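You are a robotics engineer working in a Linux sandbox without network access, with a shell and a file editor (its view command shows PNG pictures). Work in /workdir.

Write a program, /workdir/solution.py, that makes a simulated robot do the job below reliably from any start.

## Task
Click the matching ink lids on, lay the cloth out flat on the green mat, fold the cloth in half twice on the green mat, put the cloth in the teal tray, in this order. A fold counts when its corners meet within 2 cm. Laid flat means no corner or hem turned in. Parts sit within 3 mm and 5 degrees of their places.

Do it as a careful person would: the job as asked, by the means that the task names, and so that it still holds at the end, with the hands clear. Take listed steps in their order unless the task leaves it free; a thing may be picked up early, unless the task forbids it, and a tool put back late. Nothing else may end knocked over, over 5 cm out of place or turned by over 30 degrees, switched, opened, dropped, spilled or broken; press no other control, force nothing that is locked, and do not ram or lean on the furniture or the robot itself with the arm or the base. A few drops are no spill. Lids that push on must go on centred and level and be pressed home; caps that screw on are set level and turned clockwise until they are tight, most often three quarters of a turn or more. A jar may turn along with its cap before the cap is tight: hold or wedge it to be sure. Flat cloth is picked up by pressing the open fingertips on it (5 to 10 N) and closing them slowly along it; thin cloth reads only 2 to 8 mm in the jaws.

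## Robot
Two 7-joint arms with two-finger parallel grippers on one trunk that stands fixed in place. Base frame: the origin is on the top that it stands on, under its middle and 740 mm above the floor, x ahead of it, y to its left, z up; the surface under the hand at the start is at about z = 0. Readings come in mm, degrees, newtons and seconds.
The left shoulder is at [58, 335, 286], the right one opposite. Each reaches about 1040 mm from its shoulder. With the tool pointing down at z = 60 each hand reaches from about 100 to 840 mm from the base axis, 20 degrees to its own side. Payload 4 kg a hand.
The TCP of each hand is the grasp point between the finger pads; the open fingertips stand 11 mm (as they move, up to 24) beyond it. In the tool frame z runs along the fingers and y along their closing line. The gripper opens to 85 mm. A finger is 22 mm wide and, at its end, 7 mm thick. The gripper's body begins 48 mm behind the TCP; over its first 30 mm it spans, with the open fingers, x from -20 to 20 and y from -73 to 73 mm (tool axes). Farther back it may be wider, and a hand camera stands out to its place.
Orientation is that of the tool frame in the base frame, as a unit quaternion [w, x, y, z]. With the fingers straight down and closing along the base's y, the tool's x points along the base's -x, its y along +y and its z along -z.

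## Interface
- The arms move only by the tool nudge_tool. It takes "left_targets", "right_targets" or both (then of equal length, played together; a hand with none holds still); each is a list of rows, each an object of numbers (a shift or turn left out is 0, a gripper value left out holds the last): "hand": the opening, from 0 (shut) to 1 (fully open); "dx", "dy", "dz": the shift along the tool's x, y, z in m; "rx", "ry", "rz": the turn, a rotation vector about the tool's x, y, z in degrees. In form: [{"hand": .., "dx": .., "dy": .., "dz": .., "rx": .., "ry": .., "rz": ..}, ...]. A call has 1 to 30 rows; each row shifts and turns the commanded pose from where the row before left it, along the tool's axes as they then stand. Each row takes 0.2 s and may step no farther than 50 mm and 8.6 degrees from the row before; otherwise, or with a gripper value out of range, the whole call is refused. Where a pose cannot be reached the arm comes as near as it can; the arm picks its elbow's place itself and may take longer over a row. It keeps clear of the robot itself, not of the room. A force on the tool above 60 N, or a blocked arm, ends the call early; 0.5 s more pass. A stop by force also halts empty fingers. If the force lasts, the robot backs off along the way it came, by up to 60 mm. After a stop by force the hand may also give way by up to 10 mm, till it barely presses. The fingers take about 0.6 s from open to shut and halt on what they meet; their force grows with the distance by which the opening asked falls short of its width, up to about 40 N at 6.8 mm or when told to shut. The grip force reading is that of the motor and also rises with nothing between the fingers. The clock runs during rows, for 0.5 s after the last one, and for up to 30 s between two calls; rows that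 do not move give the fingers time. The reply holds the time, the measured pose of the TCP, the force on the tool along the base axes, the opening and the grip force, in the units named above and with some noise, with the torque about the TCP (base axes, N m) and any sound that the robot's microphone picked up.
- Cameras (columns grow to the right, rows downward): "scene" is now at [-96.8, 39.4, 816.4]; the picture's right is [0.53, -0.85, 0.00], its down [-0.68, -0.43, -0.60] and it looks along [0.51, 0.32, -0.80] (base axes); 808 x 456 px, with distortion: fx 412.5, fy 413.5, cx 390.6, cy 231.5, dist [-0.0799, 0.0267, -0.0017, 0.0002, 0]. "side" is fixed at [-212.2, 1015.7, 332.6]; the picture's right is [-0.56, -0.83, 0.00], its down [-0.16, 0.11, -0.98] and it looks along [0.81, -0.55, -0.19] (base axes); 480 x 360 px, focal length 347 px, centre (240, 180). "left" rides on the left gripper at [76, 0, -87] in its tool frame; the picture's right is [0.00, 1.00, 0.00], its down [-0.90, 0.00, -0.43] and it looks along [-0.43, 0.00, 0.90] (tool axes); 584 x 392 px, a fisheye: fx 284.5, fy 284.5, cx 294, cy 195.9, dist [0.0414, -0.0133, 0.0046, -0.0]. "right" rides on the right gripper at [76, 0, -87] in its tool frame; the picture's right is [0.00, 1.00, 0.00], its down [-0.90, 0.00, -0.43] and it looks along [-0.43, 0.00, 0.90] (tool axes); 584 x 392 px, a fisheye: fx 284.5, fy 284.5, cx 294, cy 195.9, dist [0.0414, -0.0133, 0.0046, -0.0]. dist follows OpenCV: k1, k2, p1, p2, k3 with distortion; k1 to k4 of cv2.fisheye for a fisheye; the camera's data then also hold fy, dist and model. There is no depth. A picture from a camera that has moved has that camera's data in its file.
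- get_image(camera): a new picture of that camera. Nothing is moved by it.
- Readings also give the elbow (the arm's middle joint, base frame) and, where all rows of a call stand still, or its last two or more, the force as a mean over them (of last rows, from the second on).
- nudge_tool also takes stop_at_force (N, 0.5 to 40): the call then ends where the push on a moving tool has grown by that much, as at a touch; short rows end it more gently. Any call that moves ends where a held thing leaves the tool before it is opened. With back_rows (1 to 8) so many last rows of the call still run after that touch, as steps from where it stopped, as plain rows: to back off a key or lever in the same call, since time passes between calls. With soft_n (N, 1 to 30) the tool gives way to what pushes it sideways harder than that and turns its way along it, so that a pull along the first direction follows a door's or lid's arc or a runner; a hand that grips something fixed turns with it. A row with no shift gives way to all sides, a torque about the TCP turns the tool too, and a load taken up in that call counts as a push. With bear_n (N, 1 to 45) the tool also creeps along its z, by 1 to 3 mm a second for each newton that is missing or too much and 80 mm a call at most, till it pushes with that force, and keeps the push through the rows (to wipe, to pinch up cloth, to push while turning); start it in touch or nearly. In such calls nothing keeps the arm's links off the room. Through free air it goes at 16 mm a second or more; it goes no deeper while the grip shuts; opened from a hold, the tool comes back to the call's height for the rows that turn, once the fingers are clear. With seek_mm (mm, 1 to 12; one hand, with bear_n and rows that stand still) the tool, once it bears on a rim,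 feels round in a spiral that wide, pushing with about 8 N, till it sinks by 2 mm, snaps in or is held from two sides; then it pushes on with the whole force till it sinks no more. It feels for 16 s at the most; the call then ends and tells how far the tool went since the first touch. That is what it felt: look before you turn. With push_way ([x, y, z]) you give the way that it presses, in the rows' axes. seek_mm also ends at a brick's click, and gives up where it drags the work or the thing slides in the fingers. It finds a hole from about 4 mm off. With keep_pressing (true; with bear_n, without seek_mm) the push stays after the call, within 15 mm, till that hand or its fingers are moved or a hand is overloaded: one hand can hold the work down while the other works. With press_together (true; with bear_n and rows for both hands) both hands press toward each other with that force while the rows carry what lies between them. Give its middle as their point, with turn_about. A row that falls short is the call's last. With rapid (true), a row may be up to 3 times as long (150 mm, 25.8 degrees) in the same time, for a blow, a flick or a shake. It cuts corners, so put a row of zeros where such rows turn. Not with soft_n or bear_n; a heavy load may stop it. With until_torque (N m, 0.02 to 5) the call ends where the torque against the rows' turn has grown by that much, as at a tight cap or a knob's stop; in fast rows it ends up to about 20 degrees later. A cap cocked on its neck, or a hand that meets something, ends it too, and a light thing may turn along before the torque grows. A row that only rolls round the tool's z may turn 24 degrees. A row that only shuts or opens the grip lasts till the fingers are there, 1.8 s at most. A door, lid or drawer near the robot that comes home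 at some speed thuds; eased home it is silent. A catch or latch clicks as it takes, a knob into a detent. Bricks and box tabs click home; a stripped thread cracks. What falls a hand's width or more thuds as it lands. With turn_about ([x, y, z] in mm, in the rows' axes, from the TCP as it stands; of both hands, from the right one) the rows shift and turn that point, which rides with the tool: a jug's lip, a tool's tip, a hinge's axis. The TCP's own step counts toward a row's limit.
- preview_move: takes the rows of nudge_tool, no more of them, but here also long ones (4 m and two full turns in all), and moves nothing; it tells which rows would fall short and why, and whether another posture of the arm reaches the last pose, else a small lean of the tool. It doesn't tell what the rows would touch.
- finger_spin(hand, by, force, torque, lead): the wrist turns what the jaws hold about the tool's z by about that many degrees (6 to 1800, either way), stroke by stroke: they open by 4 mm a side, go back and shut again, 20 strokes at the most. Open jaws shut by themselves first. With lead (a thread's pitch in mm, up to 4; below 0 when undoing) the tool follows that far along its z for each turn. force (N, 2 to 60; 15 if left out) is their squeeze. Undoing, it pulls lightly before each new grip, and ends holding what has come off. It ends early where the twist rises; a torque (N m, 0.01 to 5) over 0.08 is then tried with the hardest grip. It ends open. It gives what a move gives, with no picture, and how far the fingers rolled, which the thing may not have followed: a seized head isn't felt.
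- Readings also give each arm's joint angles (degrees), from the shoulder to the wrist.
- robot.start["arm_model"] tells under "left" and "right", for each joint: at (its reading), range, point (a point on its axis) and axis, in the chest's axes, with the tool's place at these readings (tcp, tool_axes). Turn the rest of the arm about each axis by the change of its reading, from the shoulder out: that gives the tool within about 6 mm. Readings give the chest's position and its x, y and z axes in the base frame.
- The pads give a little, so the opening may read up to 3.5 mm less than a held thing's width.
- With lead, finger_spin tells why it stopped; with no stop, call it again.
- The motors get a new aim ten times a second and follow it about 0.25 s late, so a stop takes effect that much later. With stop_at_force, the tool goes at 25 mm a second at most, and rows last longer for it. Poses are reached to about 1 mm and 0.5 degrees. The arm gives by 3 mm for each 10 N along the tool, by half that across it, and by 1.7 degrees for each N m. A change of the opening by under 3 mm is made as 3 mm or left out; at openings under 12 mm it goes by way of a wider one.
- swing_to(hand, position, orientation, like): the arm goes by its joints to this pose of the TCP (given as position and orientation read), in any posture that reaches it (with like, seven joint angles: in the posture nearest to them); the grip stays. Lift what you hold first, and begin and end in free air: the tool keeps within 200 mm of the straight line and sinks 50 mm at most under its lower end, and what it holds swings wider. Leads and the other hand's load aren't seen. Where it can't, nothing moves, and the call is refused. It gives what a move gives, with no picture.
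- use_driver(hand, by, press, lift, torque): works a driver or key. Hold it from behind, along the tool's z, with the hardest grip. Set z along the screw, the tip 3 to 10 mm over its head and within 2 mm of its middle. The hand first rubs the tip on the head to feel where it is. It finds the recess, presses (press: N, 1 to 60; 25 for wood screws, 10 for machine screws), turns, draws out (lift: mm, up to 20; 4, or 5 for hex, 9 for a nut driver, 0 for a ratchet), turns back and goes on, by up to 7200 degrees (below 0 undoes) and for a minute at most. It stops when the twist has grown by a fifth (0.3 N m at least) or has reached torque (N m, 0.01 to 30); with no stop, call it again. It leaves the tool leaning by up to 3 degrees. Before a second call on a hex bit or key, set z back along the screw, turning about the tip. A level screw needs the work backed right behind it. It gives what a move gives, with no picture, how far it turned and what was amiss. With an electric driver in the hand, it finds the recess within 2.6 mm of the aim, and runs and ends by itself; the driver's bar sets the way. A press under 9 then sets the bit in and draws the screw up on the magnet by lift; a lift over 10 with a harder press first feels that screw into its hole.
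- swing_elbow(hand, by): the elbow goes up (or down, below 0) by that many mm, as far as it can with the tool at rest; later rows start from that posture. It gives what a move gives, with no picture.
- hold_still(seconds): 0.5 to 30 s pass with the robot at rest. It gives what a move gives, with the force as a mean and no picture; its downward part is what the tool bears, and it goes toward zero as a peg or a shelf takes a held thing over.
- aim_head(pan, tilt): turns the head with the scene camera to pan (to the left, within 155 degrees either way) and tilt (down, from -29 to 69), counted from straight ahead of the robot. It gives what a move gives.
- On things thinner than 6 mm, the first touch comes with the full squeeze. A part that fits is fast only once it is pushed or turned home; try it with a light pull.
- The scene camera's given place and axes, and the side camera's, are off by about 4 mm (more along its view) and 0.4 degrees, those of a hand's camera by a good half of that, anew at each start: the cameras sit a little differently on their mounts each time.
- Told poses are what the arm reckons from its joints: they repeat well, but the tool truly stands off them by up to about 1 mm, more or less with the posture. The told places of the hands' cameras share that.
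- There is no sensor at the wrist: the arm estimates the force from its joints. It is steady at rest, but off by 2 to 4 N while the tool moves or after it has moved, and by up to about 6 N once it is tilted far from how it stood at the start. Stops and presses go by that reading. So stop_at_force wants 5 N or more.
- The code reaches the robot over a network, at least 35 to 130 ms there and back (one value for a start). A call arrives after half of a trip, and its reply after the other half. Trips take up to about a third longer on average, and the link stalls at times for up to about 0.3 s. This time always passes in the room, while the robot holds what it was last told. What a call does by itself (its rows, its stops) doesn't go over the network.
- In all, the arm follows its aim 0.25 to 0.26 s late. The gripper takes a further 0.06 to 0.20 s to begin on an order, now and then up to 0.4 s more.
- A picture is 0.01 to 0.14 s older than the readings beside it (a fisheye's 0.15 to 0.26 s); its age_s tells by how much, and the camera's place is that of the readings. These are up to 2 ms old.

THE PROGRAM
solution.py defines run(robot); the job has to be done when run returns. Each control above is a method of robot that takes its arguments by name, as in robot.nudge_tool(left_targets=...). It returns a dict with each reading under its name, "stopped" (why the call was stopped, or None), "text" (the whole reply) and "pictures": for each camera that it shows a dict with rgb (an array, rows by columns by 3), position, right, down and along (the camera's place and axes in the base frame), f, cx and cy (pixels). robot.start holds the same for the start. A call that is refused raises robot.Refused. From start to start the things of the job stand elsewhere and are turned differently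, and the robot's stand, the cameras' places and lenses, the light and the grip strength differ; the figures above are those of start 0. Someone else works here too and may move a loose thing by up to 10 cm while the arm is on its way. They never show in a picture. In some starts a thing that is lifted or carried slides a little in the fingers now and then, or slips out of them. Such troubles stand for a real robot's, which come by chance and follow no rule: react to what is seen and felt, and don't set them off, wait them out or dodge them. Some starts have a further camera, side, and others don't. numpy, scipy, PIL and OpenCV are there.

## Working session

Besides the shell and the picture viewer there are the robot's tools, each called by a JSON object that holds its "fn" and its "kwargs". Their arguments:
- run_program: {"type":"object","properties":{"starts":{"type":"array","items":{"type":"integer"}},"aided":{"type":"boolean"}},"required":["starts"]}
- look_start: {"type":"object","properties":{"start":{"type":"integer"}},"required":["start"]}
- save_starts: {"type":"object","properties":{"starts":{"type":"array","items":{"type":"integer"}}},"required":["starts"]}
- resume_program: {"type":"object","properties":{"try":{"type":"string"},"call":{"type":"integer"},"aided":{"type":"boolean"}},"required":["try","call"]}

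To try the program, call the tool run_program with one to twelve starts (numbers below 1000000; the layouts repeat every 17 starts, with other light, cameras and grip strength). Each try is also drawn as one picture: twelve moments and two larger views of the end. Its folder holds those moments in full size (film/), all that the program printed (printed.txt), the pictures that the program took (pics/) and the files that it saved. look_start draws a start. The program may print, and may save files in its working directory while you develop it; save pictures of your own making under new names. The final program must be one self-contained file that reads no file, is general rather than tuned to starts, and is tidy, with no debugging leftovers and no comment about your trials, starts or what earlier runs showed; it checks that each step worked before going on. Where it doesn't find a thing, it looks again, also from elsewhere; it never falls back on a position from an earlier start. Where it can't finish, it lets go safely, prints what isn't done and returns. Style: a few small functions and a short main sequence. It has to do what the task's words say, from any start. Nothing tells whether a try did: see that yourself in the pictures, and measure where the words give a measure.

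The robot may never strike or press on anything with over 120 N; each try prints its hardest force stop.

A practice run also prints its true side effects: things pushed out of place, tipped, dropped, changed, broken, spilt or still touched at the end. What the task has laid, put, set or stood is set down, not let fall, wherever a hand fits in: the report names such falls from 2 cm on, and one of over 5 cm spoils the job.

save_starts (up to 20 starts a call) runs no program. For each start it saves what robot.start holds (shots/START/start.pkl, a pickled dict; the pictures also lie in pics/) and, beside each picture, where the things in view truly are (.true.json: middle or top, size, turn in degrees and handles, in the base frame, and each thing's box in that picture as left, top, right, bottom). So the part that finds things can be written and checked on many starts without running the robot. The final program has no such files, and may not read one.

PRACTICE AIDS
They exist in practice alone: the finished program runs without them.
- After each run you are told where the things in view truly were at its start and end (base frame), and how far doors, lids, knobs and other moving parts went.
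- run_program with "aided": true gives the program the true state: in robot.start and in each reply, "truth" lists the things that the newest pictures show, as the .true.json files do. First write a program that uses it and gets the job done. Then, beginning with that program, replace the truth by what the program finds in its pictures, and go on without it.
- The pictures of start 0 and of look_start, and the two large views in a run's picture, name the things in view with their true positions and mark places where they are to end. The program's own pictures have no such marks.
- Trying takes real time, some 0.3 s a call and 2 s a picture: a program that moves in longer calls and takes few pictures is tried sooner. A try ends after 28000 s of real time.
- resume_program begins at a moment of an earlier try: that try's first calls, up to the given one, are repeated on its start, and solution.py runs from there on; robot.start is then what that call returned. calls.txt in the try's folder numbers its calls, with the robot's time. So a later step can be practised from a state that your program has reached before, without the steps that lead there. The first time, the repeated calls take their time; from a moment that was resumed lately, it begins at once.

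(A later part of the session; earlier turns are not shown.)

{"fn": "run_program", "kwargs": {"starts": [47,48,49,50,51,52,53,55,56,60,61,62], "aided": true}}

```text
start 47: the program ran to its end; ended at 800 s after 421 calls; force stops 0; side effects: stamp cloth is still touched; picture: runs/128_start47/film.png
truly, at the start (base frame, mm): ink pad block middle [385.0, 306.0, 13.0], turned -141.0 degrees; red ink pad lid middle [287.0, 339.0, 8.0], turned -144.0 degrees; green ink pad lid middle [400.0, 450.0, 8.0], turned -148.0 degrees; blue ink pad lid middle [337.0, 394.0, 8.0], turned 126.0 degrees; cloth middle [538.0, 204.0, 19.0], its own corners [[587.0, 141.0, 1.0], [499.0, 115.0, 3.0], [416.0, 234.0, 22.0], [596.0, 227.0, 3.0]], 23% lying open; green mat top [677.0, 500.0, 2.0], turned -135.0 degrees; cloth tray top [885.0, 737.0, 4.0], turned -135.0 degrees
truly, at the end (base frame, mm): ink pad block middle [383.0, 307.0, 13.0], turned -141.0 degrees; red ink pad lid middle [433.0, 347.0, 25.0], turned -141.0 degrees; green ink pad lid middle [383.0, 307.0, 25.0], turned -142.0 degrees; blue ink pad lid middle [333.0, 267.0, 25.0], turned 129.0 degrees; cloth middle [613.0, 534.0, 4.0], its own corners [[628.0, 325.0, 3.0], [786.0, 513.0, 3.0], [597.0, 740.0, 2.0], [416.0, 545.0, 1.0]], 100% lying open; green mat top [677.0, 500.0, 2.0], turned -135.0 degrees; cloth tray top [885.0, 737.0, 4.0], turned -135.0 degrees

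start 48: the program ran to its end; ended at 463 s after 264 calls; force stops 0; side effects: none; picture: runs/128_start48/film.png
truly, at the start (base frame, mm): ink pad block middle [311.0, 273.0, 13.0], turned 50.0 degrees; red ink pad lid middle [243.0, 337.0, 8.0], turned -35.0 degrees; green ink pad lid middle [328.0, 430.0, 8.0], turned -135.0 degrees; blue ink pad lid middle [281.0, 387.0, 8.0], turned -133.0 degrees; cloth middle [468.0, 204.0, 19.0], its own corners [[517.0, 141.0, 1.0], [428.0, 115.0, 3.0], [345.0, 234.0, 22.0], [525.0, 227.0, 3.0]], 23% lying open; green mat top [606.0, 500.0, 2.0], turned -135.0 degrees; cloth tray top [783.0, 780.0, 4.0], turned -137.0 degrees
truly, at the end (base frame, mm): ink pad block middle [311.0, 276.0, 13.0], turned 50.0 degrees; red ink pad lid middle [269.0, 227.0, 25.0], turned 50.0 degrees; green ink pad lid middle [311.0, 276.0, 25.0], turned -130.0 degrees; blue ink pad lid middle [352.0, 325.0, 25.0], turned -130.0 degrees; cloth middle [586.0, 527.0, 7.0], its own corners [[578.0, 430.0, 4.0], [583.0, 428.0, 5.0], [582.0, 430.0, 13.0], [574.0, 434.0, 3.0]], 27% lying open; green mat top [606.0, 500.0, 2.0], turned -135.0 degrees; cloth tray top [783.0, 780.0, 4.0], turned -137.0 degrees
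Not done, as the cloth is not in the tray: the cloth is not folded in the tray; the ink pads may be out of place

start 49: the program ran to its end; ended at 516 s after 292 calls; force stops 0; side effects: none; picture: runs/128_start49/film.png
truly, at the start (base frame, mm): ink pad block middle [379.0, 293.0, 13.0], turned -131.0 degrees; red ink pad lid middle [241.0, 335.0, 8.0], turned 48.0 degrees; green ink pad lid middle [345.0, 403.0, 8.0], turned 50.0 degrees; blue ink pad lid middle [246.0, 223.0, 8.0], turned 37.0 degrees; cloth middle [546.0, 151.0, 19.0], its own corners [[620.0, 107.0, 1.0], [564.0, 18.0, 1.0], [423.0, 131.0, 24.0], [556.0, 275.0, 2.0]], 32% lying open; green mat top [641.0, 464.0, 2.0], turned -135.0 degrees; cloth tray top [845.0, 718.0, 4.0], turned -133.0 degrees
truly, at the end (base frame, mm): ink pad block middle [379.0, 292.0, 13.0], turned -132.0 degrees; red ink pad lid middle [421.0, 340.0, 25.0], turned 48.0 degrees; green ink pad lid middle [379.0, 292.0, 25.0], turned 48.0 degrees; blue ink pad lid middle [336.0, 244.0, 25.0], turned 138.0 degrees; cloth middle [617.0, 496.0, 6.0], its own corners [[608.0, 396.0, 5.0], [617.0, 400.0, 13.0], [607.0, 405.0, 23.0], [608.0, 397.0, 3.0]], 26% lying open; green mat top [641.0, 464.0, 2.0], turned -135.0 degrees; cloth tray top [845.0, 718.0, 4.0], turned -133.0 degrees
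Not done, as the cloth is not in the tray: the cloth is not folded in the tray; the ink pads may be out of place

start 50: the program ran to its end; ended at 462 s after 247 calls; force stops 0; side effects: none; picture: runs/128_start50/film.png
truly, at the start (base frame, mm): ink pad block middle [407.0, 379.0, 14.0], turned -131.0 degrees; red ink pad lid middle [226.0, 326.0, 8.0], turned 40.0 degrees; green ink pad lid middle [372.0, 494.0, 8.0], turned -165.0 degrees; blue ink pad lid middle [287.0, 415.0, 8.0], turned 7.0 degrees; cloth middle [503.0, 239.0, 19.0], its own corners [[552.0, 176.0, 1.0], [464.0, 150.0, 3.0], [380.0, 269.0, 22.0], [561.0, 263.0, 3.0]], 23% lying open; green mat top [641.0, 535.0, 2.0], turned -135.0 degrees; cloth tray top [850.0, 772.0, 4.0], turned -135.0 degrees
truly, at the end (base frame, mm): ink pad block middle [410.0, 378.0, 14.0], turned -132.0 degrees; red ink pad lid middle [452.0, 426.0, 27.0], turned 48.0 degrees; green ink pad lid middle [410.0, 378.0, 26.0], turned -133.0 degrees; blue ink pad lid middle [367.0, 330.0, 25.0], turned 48.0 degrees; cloth middle [861.0, 786.0, 9.0], its own corners [[765.0, 784.0, 7.0], [760.0, 785.0, 8.0], [761.0, 789.0, 12.0], [765.0, 789.0, 5.0]], 27% lying open; green mat top [641.0, 535.0, 2.0], turned -135.0 degrees; cloth tray top [850.0, 772.0, 4.0], turned -135.0 degrees

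start 51: the program ran to its end; ended at 800 s after 372 calls; force stops 0; side effects: none; picture: runs/128_start51/film.png
truly, at the start (base frame, mm): ink pad block middle [408.0, 327.0, 13.0], turned -143.0 degrees; red ink pad lid middle [236.0, 298.0, 8.0], turned -52.0 degrees; green ink pad lid middle [386.0, 438.0, 8.0], turned -139.0 degrees; blue ink pad lid middle [291.0, 369.0, 8.0], turned 104.0 degrees; cloth middle [532.0, 186.0, 18.0], its own corners [[568.0, 146.0, 3.0], [477.0, 77.0, 9.0], [415.0, 255.0, 1.0], [614.0, 254.0, 40.0]], 28% lying open; green mat top [677.0, 500.0, 2.0], turned -135.0 degrees; cloth tray top [847.0, 781.0, 4.0], turned -138.0 degrees
truly, at the end (base frame, mm): ink pad block middle [409.0, 329.0, 13.0], turned -142.0 degrees; red ink pad lid middle [459.0, 368.0, 25.0], turned -53.0 degrees; green ink pad lid middle [409.0, 329.0, 25.0], turned -143.0 degrees; blue ink pad lid middle [358.0, 290.0, 25.0], turned 128.0 degrees; cloth middle [607.0, 558.0, 3.0], its own corners [[621.0, 766.0, -1.0], [795.0, 572.0, 26.0], [591.0, 349.0, 3.0], [398.0, 544.0, -2.0]], 100% lying open; green mat top [677.0, 500.0, 2.0], turned -135.0 degrees; cloth tray top [847.0, 781.0, 4.0], turned -138.0 degrees

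start 52: the program ran to its end; ended at 436 s after 258 calls; force stops 0; side effects: none; picture: runs/128_start52/film.png
truly, at the start (base frame, mm): ink pad block middle [363.0, 317.0, 13.0], turned 52.0 degrees; red ink pad lid middle [507.0, 352.0, 8.0], turned 130.0 degrees; green ink pad lid middle [449.0, 441.0, 9.0], turned -60.0 degrees; blue ink pad lid middle [233.0, 311.0, 8.0], turned -33.0 degrees; cloth middle [550.0, 144.0, 18.0], its own corners [[617.0, 91.0, 1.0], [548.0, 20.0, 1.0], [426.0, 128.0, 15.0], [573.0, 268.0, 2.0]], 36% lying open; green mat top [677.0, 500.0, 2.0], turned -135.0 degrees; cloth tray top [901.0, 737.0, 4.0], turned -135.0 degrees
truly, at the end (base frame, mm): ink pad block middle [365.0, 315.0, 13.0], turned 51.0 degrees; red ink pad lid middle [325.0, 265.0, 25.0], turned 142.0 degrees; green ink pad lid middle [365.0, 315.0, 25.0], turned -38.0 degrees; blue ink pad lid middle [405.0, 365.0, 25.0], turned 51.0 degrees; cloth middle [668.0, 531.0, 7.0], its own corners [[666.0, 431.0, 4.0], [671.0, 437.0, 13.0], [670.0, 434.0, 17.0], [662.0, 435.0, 3.0]], 26% lying open; green mat top [677.0, 500.0, 2.0], turned -135.0 degrees; cloth tray top [901.0, 737.0, 4.0], turned -135.0 degrees
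Not done, as the cloth is not in the tray: the cloth is not folded in the tray; the ink pads may be out of place

start 53: the program ran to its end; ended at 653 s after 333 calls; force stops 0; side effects: none; picture: runs/128_start53/film.png
truly, at the start (base frame, mm): ink pad block middle [448.0, 412.0, 14.0], turned -151.0 degrees; red ink pad lid middle [294.0, 367.0, 8.0], turned -138.0 degrees; green ink pad lid middle [371.0, 479.0, 8.0], turned 5.0 degrees; blue ink pad lid middle [190.0, 344.0, 8.0], turned -15.0 degrees; cloth middle [503.0, 239.0, 19.0], its own corners [[552.0, 176.0, 1.0], [464.0, 150.0, 3.0], [380.0, 269.0, 22.0], [561.0, 263.0, 3.0]], 23% lying open; green mat top [641.0, 535.0, 2.0], turned -135.0 degrees; cloth tray top [830.0, 792.0, 4.0], turned -133.0 degrees
truly, at the end (base frame, mm): ink pad block middle [362.0, 373.0, 13.0], turned -151.0 degrees; red ink pad lid middle [419.0, 404.0, 25.0], turned -151.0 degrees; green ink pad lid middle [362.0, 373.0, 25.0], turned 29.0 degrees; blue ink pad lid middle [306.0, 342.0, 25.0], turned 28.0 degrees; cloth middle [838.0, 819.0, 9.0], its own corners [[742.0, 820.0, 11.0], [752.0, 823.0, 22.0], [738.0, 822.0, 5.0], [738.0, 821.0, 7.0]], 25% lying open; green mat top [641.0, 535.0, 2.0], turned -135.0 degrees; cloth tray top [830.0, 792.0, 4.0], turned -133.0 degrees; teal tray middle [830.0, 792.0, 13.0], turned -133.0 degrees
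Not done, as the cloth is not in the tray: the cloth is not folded in the tray; the ink pads may be out of place

start 55: the program ran to its end; ended at 550 s after 319 calls; force stops 0; side effects: none; picture: runs/128_start55/film.png
truly, at the start (base frame, mm): ink pad block middle [404.0, 295.0, 13.0], turned -137.0 degrees; red ink pad lid middle [287.0, 338.0, 8.0], turned 115.0 degrees; green ink pad lid middle [426.0, 419.0, 8.0], turned -146.0 degrees; blue ink pad lid middle [328.0, 399.0, 8.0], turned 117.0 degrees; cloth middle [553.0, 163.0, 17.0], its own corners [[583.0, 116.0, 3.0], [492.0, 55.0, 20.0], [439.0, 244.0, 17.0], [622.0, 190.0, 38.0]], 26% lying open; green mat top [677.0, 500.0, 2.0], turned -135.0 degrees; cloth tray top [878.0, 755.0, 4.0], turned -138.0 degrees
truly, at the end (base frame, mm): ink pad block middle [403.0, 296.0, 13.0], turned -136.0 degrees; red ink pad lid middle [450.0, 340.0, 25.0], turned 132.0 degrees; green ink pad lid middle [403.0, 296.0, 25.0], turned -136.0 degrees; blue ink pad lid middle [357.0, 252.0, 25.0], turned 134.0 degrees; cloth middle [664.0, 525.0, 7.0], its own corners [[659.0, 426.0, 5.0], [663.0, 428.0, 14.0], [658.0, 427.0, 13.0], [657.0, 428.0, 3.0]], 26% lying open; green mat top [677.0, 500.0, 2.0], turned -135.0 degrees; cloth tray top [878.0, 755.0, 4.0], turned -138.0 degrees
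Not done, as the cloth is not in the tray: the cloth is not folded in the tray; the ink pads may be out of place

start 56: the program ran to its end; ended at 800 s after 371 calls; force stops 0; side effects: stamp cloth is still touched; picture: runs/128_start56/film.png
truly, at the start (base frame, mm): ink pad block middle [419.0, 309.0, 13.0], turned -136.0 degrees; red ink pad lid middle [306.0, 335.0, 8.0], turned 18.0 degrees; green ink pad lid middle [405.0, 440.0, 8.0], turned -148.0 degrees; blue ink pad lid middle [335.0, 404.0, 8.0], turned 142.0 degrees; cloth middle [570.0, 156.0, 17.0], its own corners [[628.0, 110.0, 1.0], [542.0, 54.0, 1.0], [456.0, 177.0, 9.0], [624.0, 246.0, 3.0]], 33% lying open; green mat top [677.0, 500.0, 2.0], turned -135.0 degrees; cloth tray top [885.0, 737.0, 4.0], turned -135.0 degrees
truly, at the end (base frame, mm): ink pad block middle [421.0, 310.0, 13.0], turned -137.0 degrees; red ink pad lid middle [468.0, 354.0, 25.0], turned 44.0 degrees; green ink pad lid middle [421.0, 310.0, 25.0], turned -137.0 degrees; blue ink pad lid middle [374.0, 267.0, 25.0], turned 133.0 degrees; cloth middle [525.0, 86.0, 11.0], its own corners [[399.0, 22.0, 10.0], [535.0, 40.0, 1.0], [549.0, 177.0, 1.0], [524.0, 214.0, 5.0]], 38% lying open; green mat top [677.0, 500.0, 2.0], turned -135.0 degrees; cloth tray top [885.0, 737.0, 4.0], turned -135.0 degrees; typesetting slate middle [194.0, -180.0, -249.0], turned -135.0 degrees

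start 60: the program ran to its end; ended at 423 s after 230 calls; force stops 0; side effects: none; picture: runs/128_start60/film.png
truly, at the start (base frame, mm): ink pad block middle [502.0, 384.0, 14.0], turned -114.0 degrees; red ink pad lid middle [327.0, 316.0, 8.0], turned -136.0 degrees; green ink pad lid middle [408.0, 451.0, 8.0], turned 137.0 degrees; blue ink pad lid middle [285.0, 251.0, 8.0], turned -65.0 degrees; cloth middle [538.0, 204.0, 19.0], its own corners [[587.0, 141.0, 1.0], [499.0, 115.0, 3.0], [416.0, 234.0, 22.0], [596.0, 227.0, 3.0]], 23% lying open; green mat top [677.0, 500.0, 2.0], turned -135.0 degrees; cloth tray top [885.0, 737.0, 4.0], turned -135.0 degrees
truly, at the end (base frame, mm): ink pad block middle [502.0, 383.0, 14.0], turned -114.0 degrees; red ink pad lid middle [528.0, 441.0, 28.0], turned -114.0 degrees; green ink pad lid middle [501.0, 383.0, 27.0], turned 156.0 degrees; blue ink pad lid middle [475.0, 325.0, 26.0], turned -24.0 degrees; cloth middle [883.0, 713.0, 8.0], its own corners [[792.0, 687.0, 23.0], [793.0, 689.0, 24.0], [792.0, 693.0, 22.0], [790.0, 689.0, 14.0]], 27% lying open; green mat top [677.0, 500.0, 2.0], turned -135.0 degrees; cloth tray top [885.0, 737.0, 4.0], turned -135.0 degrees

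start 61: the program ran to its end; ended at 370 s after 220 calls; force stops 0; side effects: none; picture: runs/128_start61/film.png
truly, at the start (base frame, mm): ink pad block middle [513.0, 379.0, 14.0], turned -152.0 degrees; red ink pad lid middle [368.0, 305.0, 8.0], turned -86.0 degrees; green ink pad lid middle [391.0, 399.0, 8.0], turned -25.0 degrees; blue ink pad lid middle [271.0, 349.0, 8.0], turned 145.0 degrees; cloth middle [538.0, 204.0, 19.0], its own corners [[587.0, 141.0, 1.0], [499.0, 115.0, 3.0], [416.0, 234.0, 22.0], [596.0, 227.0, 3.0]], 23% lying open; green mat top [677.0, 500.0, 2.0], turned -135.0 degrees; cloth tray top [885.0, 737.0, 4.0], turned -135.0 degrees
truly, at the end (base frame, mm): ink pad block middle [513.0, 379.0, 14.0], turned -152.0 degrees; red ink pad lid middle [569.0, 408.0, 28.0], turned -62.0 degrees; green ink pad lid middle [513.0, 379.0, 27.0], turned 28.0 degrees; blue ink pad lid middle [456.0, 349.0, 26.0], turned 117.0 degrees; cloth middle [891.0, 716.0, 8.0], its own corners [[793.0, 692.0, 7.0], [796.0, 696.0, 15.0], [801.0, 700.0, 17.0], [794.0, 694.0, 5.0]], 27% lying open; green mat top [677.0, 500.0, 2.0], turned -135.0 degrees; cloth tray top [885.0, 737.0, 4.0], turned -135.0 degrees

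start 62: the program ran to its end; ended at 519 s after 300 calls; force stops 0; side effects: none; picture: runs/128_start62/film.png
truly, at the start (base frame, mm): ink pad block middle [373.0, 261.0, 13.0], turned -135.0 degrees; red ink pad lid middle [254.0, 317.0, 8.0], turned 170.0 degrees; green ink pad lid middle [352.0, 401.0, 8.0], turned -54.0 degrees; blue ink pad lid middle [328.0, 337.0, 8.0], turned -130.0 degrees; cloth middle [542.0, 132.0, 21.0], its own corners [[608.0, 92.0, 3.0], [525.0, 32.0, 1.0], [418.0, 123.0, 15.0], [590.0, 238.0, 2.0]], 28% lying open; green mat top [641.0, 464.0, 2.0], turned -135.0 degrees; cloth tray top [840.0, 727.0, 4.0], turned -136.0 degrees
truly, at the end (base frame, mm): ink pad block middle [374.0, 263.0, 13.0], turned -135.0 degrees; red ink pad lid middle [419.0, 308.0, 25.0], turned -135.0 degrees; green ink pad lid middle [374.0, 263.0, 25.0], turned -46.0 degrees; blue ink pad lid middle [328.0, 218.0, 25.0], turned -135.0 degrees; cloth middle [624.0, 501.0, 6.0], its own corners [[619.0, 402.0, 7.0], [623.0, 410.0, 15.0], [616.0, 409.0, 15.0], [618.0, 404.0, 5.0]], 26% lying open; green mat top [641.0, 464.0, 2.0], turned -135.0 degrees; cloth tray top [840.0, 727.0, 4.0], turned -136.0 degrees; teal tray middle [840.0, 727.0, 13.0], turned -136.0 degrees
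Not done, as the cloth is not in the tray: the cloth is not folded in the tray; the ink pads may be out of place
```

```bash
cd /workdir; bash dev/s.sh 128 2>&1 | cut -c1-260 | head -250
```

```text
== runs/128_start47

  LIDS(85) P[-1,0] g6.8/3.6 P[-1,0] g7.6/0.0 P[-1,0] g6.8/0.0 P[-1,0] g4.3/0.0 g2.4 TR rope308 g8.4 rope339 g2.4 rope342 g7.6 TR rope281 g3.6 TR rope310 g7.2/3.1 hem237 P[-1,0] g7.9/1.6 P[0,1] g5.2/6.8 s s s s b b s P[-1,0] g6.8/5.2 P[0,1] g9.2/5.5 s s s s b s
== runs/128_start48

  LIDS(89) P[-1,0] g10.9/9.9 P[0,-1] g6.0/3.9 s s s 
  FLAT(274) g2.9/2.9 V2/6/0 STRIP(305 [8, 16]) jut-314.8@180.6 r4.725635 g2.9 STRIP(327 [7, 32]) jut28.1@90.4 r3.6522665 g2.9 PACKET(356 13) bey[8.2, 3.7] [11.5, 24.700000762939453] V7/6/0 g0.0 TRAY(379 13) g0.0 TRAY(405 13) g0.0 TRAY(432 13) g0.0 TRAY(458 13)
== runs/128_start49

  LIDS(92) P[-1,0] g2.9/4.3 P[0,-1] g0.0/0.0 P[0,1] g4.3/3.1 s s s s 
  FLAT(307) g2.4/2.9 V1/3/0 STRIP(345 [4, 5]) jut-317.3@180.5 r7.1482835 g1.9 STRIP(369 [2, 20]) jut27.7@89.4 r9.035427 g2.4 PACKET(402 22) bey[2.5, 1.3] [25.600000381469727, 25.600000381469727] V2/6/0 g0.0 TRAY(428 22) g0.0 TRAY(456 22) g0.0 TRAY(484 22) g0.0
== runs/128_start50

  LIDS(82) P[-1,0] g8.4/7.6 P[0,-1] g0.0/0.0 P[1,0] g6.8/6.5 P[0,-1] g2.9/5.5 s s s 
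  FLAT(331) g3.6/4.8 V8/6/0 STRIP(359 [11, 14]) jut-308.6@179.2 r6.0788736 g2.9 STRIP(381 [11, 24]) jut26.4@90.0 r3.9728968 g2.9 PACKET(410 10) bey[2.9, 3.7] [15.199999809265137, 50.70000076293945] V13/12/0 g4.3 TRAY(442 8) DONE(462)
== runs/128_start51

  LIDS(87) P[-1,0] g7.2/5.2 P[0,1] g2.4/4.8 s s s 
  FLAT(259) g2.4/4.0 V6/5/0 STRIP(293 [5, 9]) jut-322.8@180.0 r5.1035714 g2.8 STRIP(314 [2, 23]) jut24.8@94.6 r10.753559 g2.8 PACKET(343 26) bey[14.2, 0.0] [11.699999809265137, 23.200000762939453] V6/6/0 REJECTED(343) g5.2 rope198 g4.0 rope209 g4.0 TR rope372 
== runs/128_start52

  LIDS(84) P[-1,0] g3.9/6.0 P[0,1] g7.1/7.1 s s s 
  FLAT(251) g2.8/3.9 V6/5/0 STRIP(287 [6, 9]) jut-319.1@180.8 r4.64846 g2.8 STRIP(309 [4, 10]) jut18.3@93.0 r4.216494 g2.3 PACKET(339 16) bey[6.8, 0.0] [13.300000190734863, 22.100000381469727] V9/4/0 g0.0 TRAY(358 16) g0.0 TRAY(384 16) g0.0 TRAY(408 16) g0.0 T
== runs/128_start53

  LIDS(84) P[-1,0] g8.7/8.4 P[0,1] g5.5/2.9 s s s s b b s Q P[0,1] g7.6/8.7 ![164] s 
  FLAT(398) g3.2/3.6 V10/7/0 STRIP(436 [5, 3]) jut-310.3@180.2 r6.748496 g2.9 STRIP(459 [14, 2]) jut21.1@93.9 r6.0483475 g2.5 PACKET(490 18) bey[4.8, 0.0] [15.399999618530273, 29.899999618530273] V6/5/0 g3.2 TRAY(521 22) g0.0 TRAY(563 22) g0.0 TRAY(605 22) g0.
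== runs/128_start55

  LIDS(81) P[-1,0] g5.6/6.8 P[0,1] g2.4/7.2 lost P[0,-1] g0.0/0.0 P[0,1] g2.8/2.4 s s s 
  FLAT(345) g3.6/2.8 V6/5/0 STRIP(383 [4, 3]) jut-313.0@180.0 r5.6808624 g2.8 STRIP(407 [3, 3]) jut19.2@90.9 r4.149082 g2.4 PACKET(439 13) bey[5.1, 1.6] [2.9000000953674316, 19.100000381469727] V6/6/0 g0.0 TRAY(463 13) g0.0 TRAY(491 13) g0.0 TRAY(518 13) g0.0 
== runs/128_start56

  LIDS(79) P[-1,0] g6.1/2.4 P[0,-1] g10.9/2.4 s s 
  FLAT(222) g3.1/2.4 V9/5/0 STRIP(256 [5, 5]) jut-321.4@180.7 r4.871443 g2.4 STRIP(277 [8, 22]) jut20.7@95.0 r11.298896 RUB STRIP(285 [9, 21]) jut22.6@97.0 r7.1893435 g2.4 PACKET(314 20) bey[10.5, 1.1] [245.39999389648438, 269.79998779296875] V15/10/0 REJECTED
== runs/128_start60

  LIDS(83) P[-1,0] g10.8/10.4 P[0,1] g2.4/9.6 s s s s s 
  FLAT(289) g3.6/2.8 V12/6/0 STRIP(321 [4, 5]) jut-310.5@180.0 r7.0613117 g2.8 STRIP(343 [3, 11]) jut21.1@90.0 r4.803274 g2.4 PACKET(372 12) bey[5.0, 1.6] [23.799999237060547, 23.799999237060547] V7/5/0 g2.8 TRAY(402 10) DONE(423)
== runs/128_start61
T:the blue lid or pad is no longer where it was 
  LIDS(92) P[-1,0] g10.4/10.9 P[0,1] g7.3/2.9 s 
  FLAT(241) g4.4/2.9 V14/10/0 STRIP(271 [5, 7]) jut-312.8@180.0 r5.4196844 g2.9 STRIP(293 [3, 6]) jut19.2@91.6 r4.4785614 g2.9 PACKET(321 14) bey[0.8, 3.6] [16.899999618530273, 18.799999237060547] V5/7/0 g3.6 TRAY(351 15) DONE(370)
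== runs/128_start62

  LIDS(87) P[-1,0] g5.2/4.9 P[0,1] g10.7/3.2 s s s s s 
  FLAT(316) g2.9/3.2 V14/6/0 STRIP(351 [4, 2]) jut-313.9@180.5 r6.438876 g2.9 STRIP(375 [4, 8]) jut30.1@90.3 r4.4669037 g2.3 PACKET(406 13) bey[0.5, 0.0] [15.399999618530273, 26.0] V7/4/0 g0.0 TRAY(430 13) g0.0 TRAY(458 13) g0.0 TRAY(486 13) g0.0 TRAY(514 13) 
```

```bash
cd /workdir; cat dev/m5.py; grep -n "def put_in_tray" -A75 dev/cloth.py
```

```text
# ---------------------------------------------------------------- the job

def fold_and_stow(arms, mat, block):
    """Lay the cloth flat, fold it and put it in the tray, beginning anew where a fold goes wrong."""
    edge = feel_edge(arms, mat)
    cloth = find_cloth(arms, mat, mat.at(-300, -130), 430, 8)
    block = clear_mat(arms, mat, block, cloth)
    for done in range(5):
        cloth = lay_flat(arms, mat, block, cloth, done > 0)
        report(arms, 'STAGE FLAT')  #DBG
        packet = fold_twice(arms, mat, edge, cloth)
        if packet and put_in_tray(arms, mat, packet):
            return block
        log('STAGE REJECTED')  #DBG
        cloth = find_cloth(arms, mat, mat.middle)
    raise Trouble('the corners of the folds do not meet')


def stand_back(arms):
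    """Set down whatever a hand still holds, and raise both hands."""
    for hand in SHOULDER:
        arms.aim[hand] = arms.pose(hand)
        if arms.opening(hand) > 1 and arms.reading[hand + '_finger_force'] > 10:
            arms.go(hand, arms.aim[hand] - [0, 0, arms.tip(hand)[2] - 2, 0, 0, 0], step=10, stop_at_force=8)
        let_go(arms, [hand], 70)


def run(robot):
    arms = Arms(robot)
    undone = ['the lids are not all on', 'the cloth is not folded in the tray', 'the ink pads may be out of place']
    try:
        mat = find_green(arms, 'mat', way(45) * 850, 2, (300, 460))
        home = find_block(arms, put_lids_on(arms, mat).middle)
        log('STAGE LIDS', arms.reading['time_s'])  #DBG
        undone.pop(0)
        block = fold_and_stow(arms, mat, home)
        undone.pop(0)
        block = find_block(arms, block.middle)
        if gap(block.middle, home.middle) > 30:
            move_block(arms, block, home.middle)
        log('STAGE DONE', arms.reading['time_s'])  #DBG
    except (Trouble, robot.Refused) as trouble:
        log('FAILED', trouble, arms.reading['time_s'])  #DBG
        stand_back(arms)
        print(f'Not done, as {trouble}:', '; '.join(undone))
696:def put_in_tray(arms, mat, packet):
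697-    """Tow the packet by the corner where its creases meet, since all its layers are tied there; true if it stays folded."""
698-    for _ in range(P['tows']):
699-        tray = find_green(arms, 'tray', mat.at(300, 0), 26, (170, 270))
700-        cloth = find_cloth(arms, mat, packet.middle, 350, 8)
701-        expected = mat.yaw + np.interp(mat.own(cloth.middle)[0], (30, 300), (43, -35))
702-        tip = max(cloth.corners(), key=lambda xy: xy @ way(expected))
703-        ahead = heading(tip - cloth.middle)
704-        hitch = tip - P['bite2'] * way(ahead)
705-        if take_crease(arms, hitch, ahead - 90, P['thick4']):
706-            arms.move(*way_into_tray(tray, hitch, ahead, packet), step=18)
707-        leave_crease(arms)
708-        cloth = find_cloth(arms, mat, arms.tip(L)[:2] - 70 * way(arms.aim[L][3] + 90), 380, 10)
709-        report(arms, 'STAGE TRAY'); arms.look('side')  #DBG
710-        log('NOTE tray', tray.outside(cloth.outline).max())  #DBG
711-        log('NOTE size', np.sort(Frame.round(cloth.outline, 0).size) - np.sort(packet.size))  #DBG
712-        if (np.sort(Frame.round(cloth.outline, 0).size) - np.sort(packet.size)).max() > 22:
713-            return False
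714-        if tray.outside(cloth.outline).max() < 3:
715-            return True
716-        packet = Frame(cloth.middle, packet.yaw, packet.size)
717-    raise Trouble('the cloth is not in the tray')
```

```bash
cd /workdir; sed -n 420,720p dev/cloth.py
```

```text
        corners = cloth.corners()
        side = min((corners[[i - 1, i]] for i in range(4)), key=lambda ends: mat.own(ends)[:, 0].sum())
        out = np.array([0, 1])
        log('NOTE quarter')  #DBG
    along = unit(side[1] - side[0])
    ends = side + P['inset'] * way(heading(along) + 90) + [18 * along, -18 * along]
    return ends, out, CLOTH[int(gap(*side) > 290 or out[0] != 0)] - 39 - P['slack']


def lay_flat(arms, mat, block, cloth, folded):
    """Spread the cloth from one side after another; where that leads nowhere, open it out anew."""
    cloth, flat = smooth(arms, mat, cloth)
    for done in range(5):
        if flat:
            return cloth
        hold = next_hold(cloth, mat, np.zeros(2))
        if done or (folded and cloth.area < 0.62 * CLOTH.prod()):
            cloth, hold = open_out(arms, mat, block, cloth)
        for _ in range(P['passes']):
            ends, out, span = hold
            log('PASS', out, [mat.own(e).round().tolist() for e in ends], gap(ends, SHOULDER[R][:2]).min())  #DBG
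            if gap(ends, SHOULDER[R][:2]).min() > 950 or gap(*ends) < 90:
                break
            near = mat.at(-10, 50 * out[1]) if out[1] else mat.at(-390, -170)
            near = near if spread(arms, mat, block, *hold) else cloth.middle
            cloth, flat = smooth(arms, mat, find_cloth(arms, mat, near))
            if flat:
                return cloth
            hold = next_hold(cloth, mat, out)
    raise Trouble('the cloth does not lie flat')


# ---------------------------------------------------------------- folding


def peek(arms, what):  #DBG
    if P.get('peek'): arms.look('side'); report(arms, 'PEEK ' + what)  #DBG


def report(arms, what):  #DBG
    if 'cloth' not in arms.truth: return log(what)  #DBG
    k, m = np.array(arms.truth['cloth']['own_corners'], float), Frame(np.array(arms.truth['green mat']['top'][:2]), 45, (380, 360))  #DBG
    d = gap(k[:, None], k[None]); pairs = min(((d[0, 1], d[2, 3]), (d[0, 3], d[1, 2])), key=max)  #DBG
    log(what, np.c_[m.own(k[:, :2]), k[:, 2]].round().astype(int).tolist(), 'pairs', np.array(pairs).round(), 'all', round(d.max()), 'open', arms.truth['cloth']['lies_open'])  #DBG


def fold_first(arms, mat, cloth):
    """Lift the cloth by its midline, so that its halves hang together, and lay it down with the crease on the left."""
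    flat = Frame.round(cloth.outline, mat.yaw)
    corners = cloth.corners()
    near, far = corners[np.argsort(flat.own(corners)[:, 0])].reshape(2, 2, 2).mean(1) - 1.5 * mat.axes[1]
    grips = [Grip(R, near + P['in1R'] * way(flat.yaw), flat.yaw, 38, P['open1']), Grip(L, far - P['in1L'] * way(flat.yaw), flat.yaw, 10, P['open1'])]
    drop = flat.size[1] / 2 - 27
    crease = drop + 32 - mat.size[1] / 2
    at = lambda b, z, lean=0, opening=0: {g.hand: held(g.hand, mat.at(mat.own(g.xy)[0], crease + b), z, mat.yaw, g.tilt, lean, opening) for g in grips}
    if not (pinch(arms, grips) and arms.move({g.hand: g.at(22) for g in grips}, step=15) and holds_cloth(arms, grips)):
        return unpinch(arms, grips)
    arms.insist({g.hand: g.at(drop + 35) for g in grips}, at(-280, drop + 25), step=30)
    peek(arms, 'hang1')  #DBG
    arms.insist(at(-150, drop - 18, 10), at(-75, 60, 25), at(-25, 18, 35), at(0, 8, 35), step=18)
    arms.insist(at(0, 8, 35, 18))
    arms.insist(at(18, 30, 35, 18), at(18, 120, 10, 18), step=15)


def on_crease(xy, z, bar, opening=0):
    """The goal for the left hand at a crease that runs along bar, with the cloth to its right."""
    return {L: held(L, xy, z, bar, 0, 15, opening)}


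def take_crease(arms, xy, bar, thickness):
    """Rest one fingertip on the cloth at xy and push the crease up against it with the other, which slides on the mat."""
    lean = lambda opening: int(min(60 * thickness / (opening + 7), 18))
    at = lambda z, opening: {L: held(L, xy + opening / 2 * way(bar + 90), z, bar, 0, lean(opening), opening)}
    arms.move(at(110, 46), at(40, 46))
    if not arms.halted(at(14, 46), step=5, stop_at_force=14):
        arms.move(at(P['zc'], 46), step=7)
        log('NOTE', arms.reading[L + '_force'], arms.aim[L])  #DBG
        arms.insist(*(at(P['zc'], opening) for opening in range(41, 10, -5)), at(2, 0))
    arms.squeeze(L)
    log('GRIP', arms.opening(L))  #DBG
    return 1 < arms.opening(L) < 4 + 1.2 * thickness


def leave_crease(arms):
    here = arms.aim[L]
    arms.insist({L: (here + [0, 0, 2, 0, 0, 0], 20)})
    arms.insist({L: here + np.r_[11 * way(here[3] + 90), 25, 0, 0, 0]}, {L: here + np.r_[8 * way(here[3] + 90), 90, 0, 0, 0]}, step=15)


def tow_to_edge(arms, mat, strip, edge, bite, thickness):
    """Draw the strip round a bend, like a trailer, till it lies across the mat and its leading end juts over the table's edge."""
    nose = max(20, mat.own(strip.at(strip.size[0] / 2, -strip.size[1] / 2))[1] - edge + 14)
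    hitch, goal = strip.at(strip.size[0] / 2 - nose, bite - strip.size[1] / 2), edge + P['jut'] - nose
    arm, ahead = gap(hitch, strip.middle), heading(hitch - strip.middle)
    length, turn = arm + strip.size @ strip.size / 12 / arm, mat.yaw + 86 - strip.yaw
    turn += 4 * (turn > -30)
    place = lambda t, radius: hitch + length * (way(ahead + t) - way(ahead)) + radius * (way(ahead + t + 90) - way(ahead + 90))
    radius = min(range(0, 400, 4), key=lambda radius: abs(mat.own(place(turn, radius))[1] - edge)) if turn < -30 else 0
    a, b = mat.own(place(turn, radius))
    if take_crease(arms, hitch, strip.yaw - 180, thickness):
        bend = [on_crease(place(t, radius), 10, strip.yaw + t - 180) for t in np.linspace(0, turn, 13 if radius else 3)]
        log('NOTE tow', length, radius, a, b)  #DBG
        arms.move(*bend, on_crease(mat.at(a + 0.45 * (goal - b), goal), 10, strip.yaw + turn - 180), step=25)
    leave_crease(arms)


def edgewise(xy, z, bar, lean, opening=0):
    """The goal for the left hand with the middle of its fingertips at xy, z, leant so far to the left of bar."""
    for tilt in range(P['splay'], 50):
        yaw, pitch, roll = (Rotation.from_rotvec(np.r_[way(bar), 0] * -lean, degrees=True) * attitude(bar, tilt)).as_euler('ZYX', degrees=True)
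        p = pose(xy, z, yaw, -pitch, wrap(roll - 180))
        if np.linalg.norm(wrist(L, p)) <= REACH[1]:
            break
    return {L: (p, opening)}


def feel_edge(arms, mat):
    """How far to the left of the mat's middle the table ends, felt from the side till two touches agree."""
    at = lambda b, z=6, lean=85: edgewise(mat.at(0, b), z, mat.yaw, lean, 38)
    side, felt = mat.size[1] / 2, [np.inf]
    arms.move(at(side + 90, 150, 40), at(side + 90, 45, 75))
    if not arms.halted(at(side + 90), step=8, stop_at_force=12):
        for step in (5, 2, 2, 2, 2):
            arms.move(at(side), step=step, stop_at_force=7)
            felt.append(mat.own(arms.tip(L)[:2])[1])
            log('NOTE touch', felt[-1], arms.reading[L + '_force'], arms.reading['stopped'])  #DBG
            arms.move(at(felt[-1] + 9))
            if abs(felt[-1] - felt[-2]) < 3:
                break
    arms.move(at(side + 70, 60, 70), at(side + 60, 160, 30))
    if len(felt) < 2 or abs(felt[-1] - felt[-2]) >= 3:
        raise Trouble('the edge of the table cannot be felt')
    return felt[-1]


class End:
    """The end of the strip that juts over the table's edge, and the place on it that the left hand takes."""

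    def __init__(self, mat, strip, edge):
        self.out, self.bar, self.length = way(strip.yaw), strip.yaw - 90, strip.size[0]
        self.hem = strip.at(self.length / 2, strip.size[1] / 2 - P['grip2'])
        self.jut = mat.own(self.hem)[1] - edge
        self.depth = min(self.jut - 3.5, P['depth'])

    def at(self, depth, z=0, opening=0, lean=85):
        return edgewise(self.hem - depth * self.out, z, self.bar, lean, opening)

    def resting(self, depth, opening):
        """The goal that has the end lying level on the lower finger."""
        return self.at(depth, opening / 2 + 1, opening)


def take_end(arms, end):
    """Lift the drooping end level and close on its faces; true if both layers are held."""
    under, low = end.jut - 3.5, -5 - max(end.jut - 24, 0)
    arms.move(end.at(-28, 150, 38, 40), end.at(-28, 35, 38, 70))
    arms.move(end.at(-24, low, 38, 70), end.at(under - 6, low, 38, 70), end.at(under - 2, low + 3, 38), end.at(under, low + 5, 38), step=15)
    arms.move(end.at(under * 0.7, 10, 38), end.resting(under * 0.6, 38), end.resting(end.depth, 38), step=5)
    arms.insist(*(end.resting(end.depth, opening) for opening in (30, 22, 14, 0)))
    arms.squeeze(L)
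    log('GRIP', arms.opening(L), 'depth', end.depth)  #DBG
    peek(arms, 'taken')  #DBG
    if 1.5 < arms.opening(L) < 5.5:
        return True
    arms.insist(end.resting(end.depth, 30))
    arms.insist(end.resting(-28, 30), end.at(-28, 150, 38, 40), step=20)
    return False


def fold_second(arms, end):
    """Turn the end that the left hand holds over like a page, and press the corners down."""
    reach = end.length - 2 * end.depth - P['short']
    page = lambda t: end.at(end.depth + reach * (1 - np.cos(np.pi * t)) / 2, P['z2'] * t + P['apex'] * end.length * np.sin(np.pi * t), 0, np.interp(t, (0, P['tl']), (85, -P['lean2'])))
    if arms.halted(*map(page, np.linspace(0, 1, 13)[1:]), step=18):
        return let_go(arms, [L], 18)
    peek(arms, 'over')  #DBG
    leave = lambda back, z, lean=-P['lean2']: end.at(end.depth + reach + back, z, 20, lean)
    arms.insist(leave(0, P['z2'] + 5))
    arms.insist(leave(36, P['z2'] + 9), leave(42, 120, -30), step=15)
    peek(arms, 'left')  #DBG
    pat(arms, end.hem - (end.length - 18) * end.out + (P['grip2'] - 16) * way(end.bar + 180), end.bar)


def pat(arms, xy, yaw):
    """Press the loose corners down on one another."""
    at = lambda z: {L: (over(L, xy, z, yaw), 0)}
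    arms.move(at(90), at(40))
    arms.move(at(4), step=8)
    log('NOTE pat', arms.reading[L + '_force'])  #DBG
    arms.insist(at(90))


def is_rectangle(cloth, size, tolerance):
    """Whether the outline has four straight sides of these lengths."""
    corners = cloth.corners()
    sides = gap(corners, np.roll(corners, 1, 0))
    off = min((sides - np.tile(sizes, 2) for sizes in (size, size[::-1])), key=lambda d: np.abs(d).max())
    bent = max(abs(cv2.pointPolygonTest(np.float32(corners), tuple(map(float, xy)), True)) for xy in cloth.outline[::3])
    log('VERDICT', size, sides, off, bent, gap(corners[0], corners[2]) - gap(corners[1], corners[3]), cloth.area / CLOTH.prod() * 100, 'rumpled', 0)  #DBG
    return max(np.abs(off).max(), bent + 4) < tolerance


def as_strip(cloth, mat, size):
    """The rectangle of the once folded cloth, with the crease on its right; its leading end may be out of sight."""
    seen = max((Frame.round(cloth.outline, mat.yaw + turn) for turn in (90, 180)), key=lambda frame: frame.size[0])
    jutting = mat.own(cloth.outline)[:, 1].max() > mat.size[1] / 2 + 12
    if abs(seen.size[1] - size[1]) < 16 and seen.size[0] > size[0] - (75 if jutting else 16):
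        return Frame(seen.at((size[0] + 3 - seen.size[0]) / 2 * jutting, 0), seen.yaw, size)


def rucked(cloth, strip, mat, edge):
    """Whether the top layer has a ruck where the leading end was pinched."""
    a, b = np.moveaxis(strip.own(cloth.view.xy), 2, 0)
    shading, lying = cloth.shading(), mat.own(cloth.view.xy)[..., 1] < edge - 9
    ahead, behind = (np.nanstd(shading[part & lying & (b < 0)]) for part in (a > strip.size[0] / 2 - 100, a < 0))
    log('NOTE ruck', ahead * 1000, behind * 1000)  #DBG
    return ahead > max(0.011, 1.6 * behind)


def corners_meet(cloth, strip):
    """Whether the packet is square, and the flap neither juts beyond the corners that lay still nor falls short of them."""
    inward = lambda xy: strip.size / 2 + strip.own(xy) * (1, -1)
    outline, places, shading = inward(cloth.outline), inward(cloth.view.xy), cloth.shading()
    beyond = np.maximum(-outline[np.linalg.norm(outline, axis=1) < 40].min(0, initial=40), 0)
    lines = [np.nanmax(shading[(places.min(2) > 13) & (places < far).all(2)], initial=0) for far in (70, strip.size / (2, 1) - 30)]
    log('VERDICT beyond', beyond, np.array(lines) * 1000)  #DBG
    return is_rectangle(cloth, strip.size / (2, 1), P['tol2']) and np.linalg.norm(beyond) < P['beyond'] and lines[0] < 0.06 and lines[1] < 0.18


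def fold_twice(arms, mat, edge, cloth):
    """Fold the flat cloth; returns the packet, or None if a fold went wrong."""
    size, strokes = flat_frame(cloth, mat).size / (1, 2), 0
    fold_first(arms, mat, cloth)
    cloth = find_cloth(arms, mat, mat.at(-30, -80), 400, 6)
    if not is_rectangle(cloth, size, P['tol1']):
        report(arms, 'STAGE BAD STRIP')  #DBG
        return None
    for bite, thickness in P['bites']:
        report(arms, 'STAGE STRIP')  #DBG
        strip = as_strip(cloth, mat, size)
        if not strip:
            return None
        end = End(mat, strip, edge)
        log('NOTE strip', strip.yaw - mat.yaw, strip.size, end.jut)  #DBG
        if rucked(cloth, strip, mat, edge):
            strokes += 1
            if strokes > 2:
                return None
            log('RUB')  #DBG
            drag(arms, mat, {L: (strip.at(*size / 2 - (50, 55)), (4, 13) @ strip.axes)})
        elif end.jut < 17 or abs(strip.yaw - mat.yaw - 90) > 8:
            tow_to_edge(arms, mat, strip, edge, bite, thickness)
        elif take_end(arms, end):
            fold_second(arms, end)
            cloth = find_cloth(arms, mat, strip.at(-size[0] / 4, 0), 330, 8)
            report(arms, 'STAGE PACKET'); arms.look('side')  #DBG
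            return Frame.round(cloth.outline, mat.yaw) if corners_meet(cloth, strip) else None
        cloth = find_cloth(arms, mat, mat.at(-10, 60), 400, 6)


# ---------------------------------------------------------------- into the tray

def way_into_tray(tray, hitch, ahead, packet):
    """The stages that draw the packet over the rim in a curve that leaves it square in the tray."""
    goal, final = tray.at(*(packet.size[::-1] / 2 - P['nose']) * (1, -1)), tray.yaw - P['final']
    scale = gap(hitch, goal)
    knots = [hitch, hitch + 0.39 * scale * way(ahead), goal - 0.9 * scale * way(final), goal]
    stages, axle = [], hitch - 131 * way(ahead)
    for t in np.linspace(0, 1, 25):
        xy = np.array([(1 - t) ** 3, 3 * t * (1 - t) ** 2, 3 * t * t * (1 - t), t ** 3]) @ knots
        axle = xy - 131 * unit(xy - axle)
        z = min(np.interp(tray.outside(xy), (30, 110), (48, 18)), 16 + 0.4 * gap(xy, goal))
        stages.append(leaning(xy, z, heading(xy - axle) - 90))
    return stages


def put_in_tray(arms, mat, packet):
    """Tow the packet by the corner where its creases meet, since all its layers are tied there; true if it stays folded."""
    for _ in range(P['tows']):
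        tray = find_green(arms, 'tray', mat.at(300, 0), 26, (170, 270))
        cloth = find_cloth(arms, mat, packet.middle, 350, 8)
        expected = mat.yaw + np.interp(mat.own(cloth.middle)[0], (30, 300), (43, -35))
        tip = max(cloth.corners(), key=lambda xy: xy @ way(expected))
        ahead = heading(tip - cloth.middle)
        hitch = tip - P['bite2'] * way(ahead)
        if take_crease(arms, hitch, ahead - 90, P['thick4']):
            arms.move(*way_into_tray(tray, hitch, ahead, packet), step=18)
        leave_crease(arms)
        cloth = find_cloth(arms, mat, arms.tip(L)[:2] - 70 * way(arms.aim[L][3] + 90), 380, 10)
        report(arms, 'STAGE TRAY'); arms.look('side')  #DBG
        log('NOTE tray', tray.outside(cloth.outline).max())  #DBG
        log('NOTE size', np.sort(Frame.round(cloth.outline, 0).size) - np.sort(packet.size))  #DBG
        if (np.sort(Frame.round(cloth.outline, 0).size) - np.sort(packet.size)).max() > 22:
            return False
        if tray.outside(cloth.outline).max() < 3:
            return True
        packet = Frame(cloth.middle, packet.yaw, packet.size)
    raise Trouble('the cloth is not in the tray')
```

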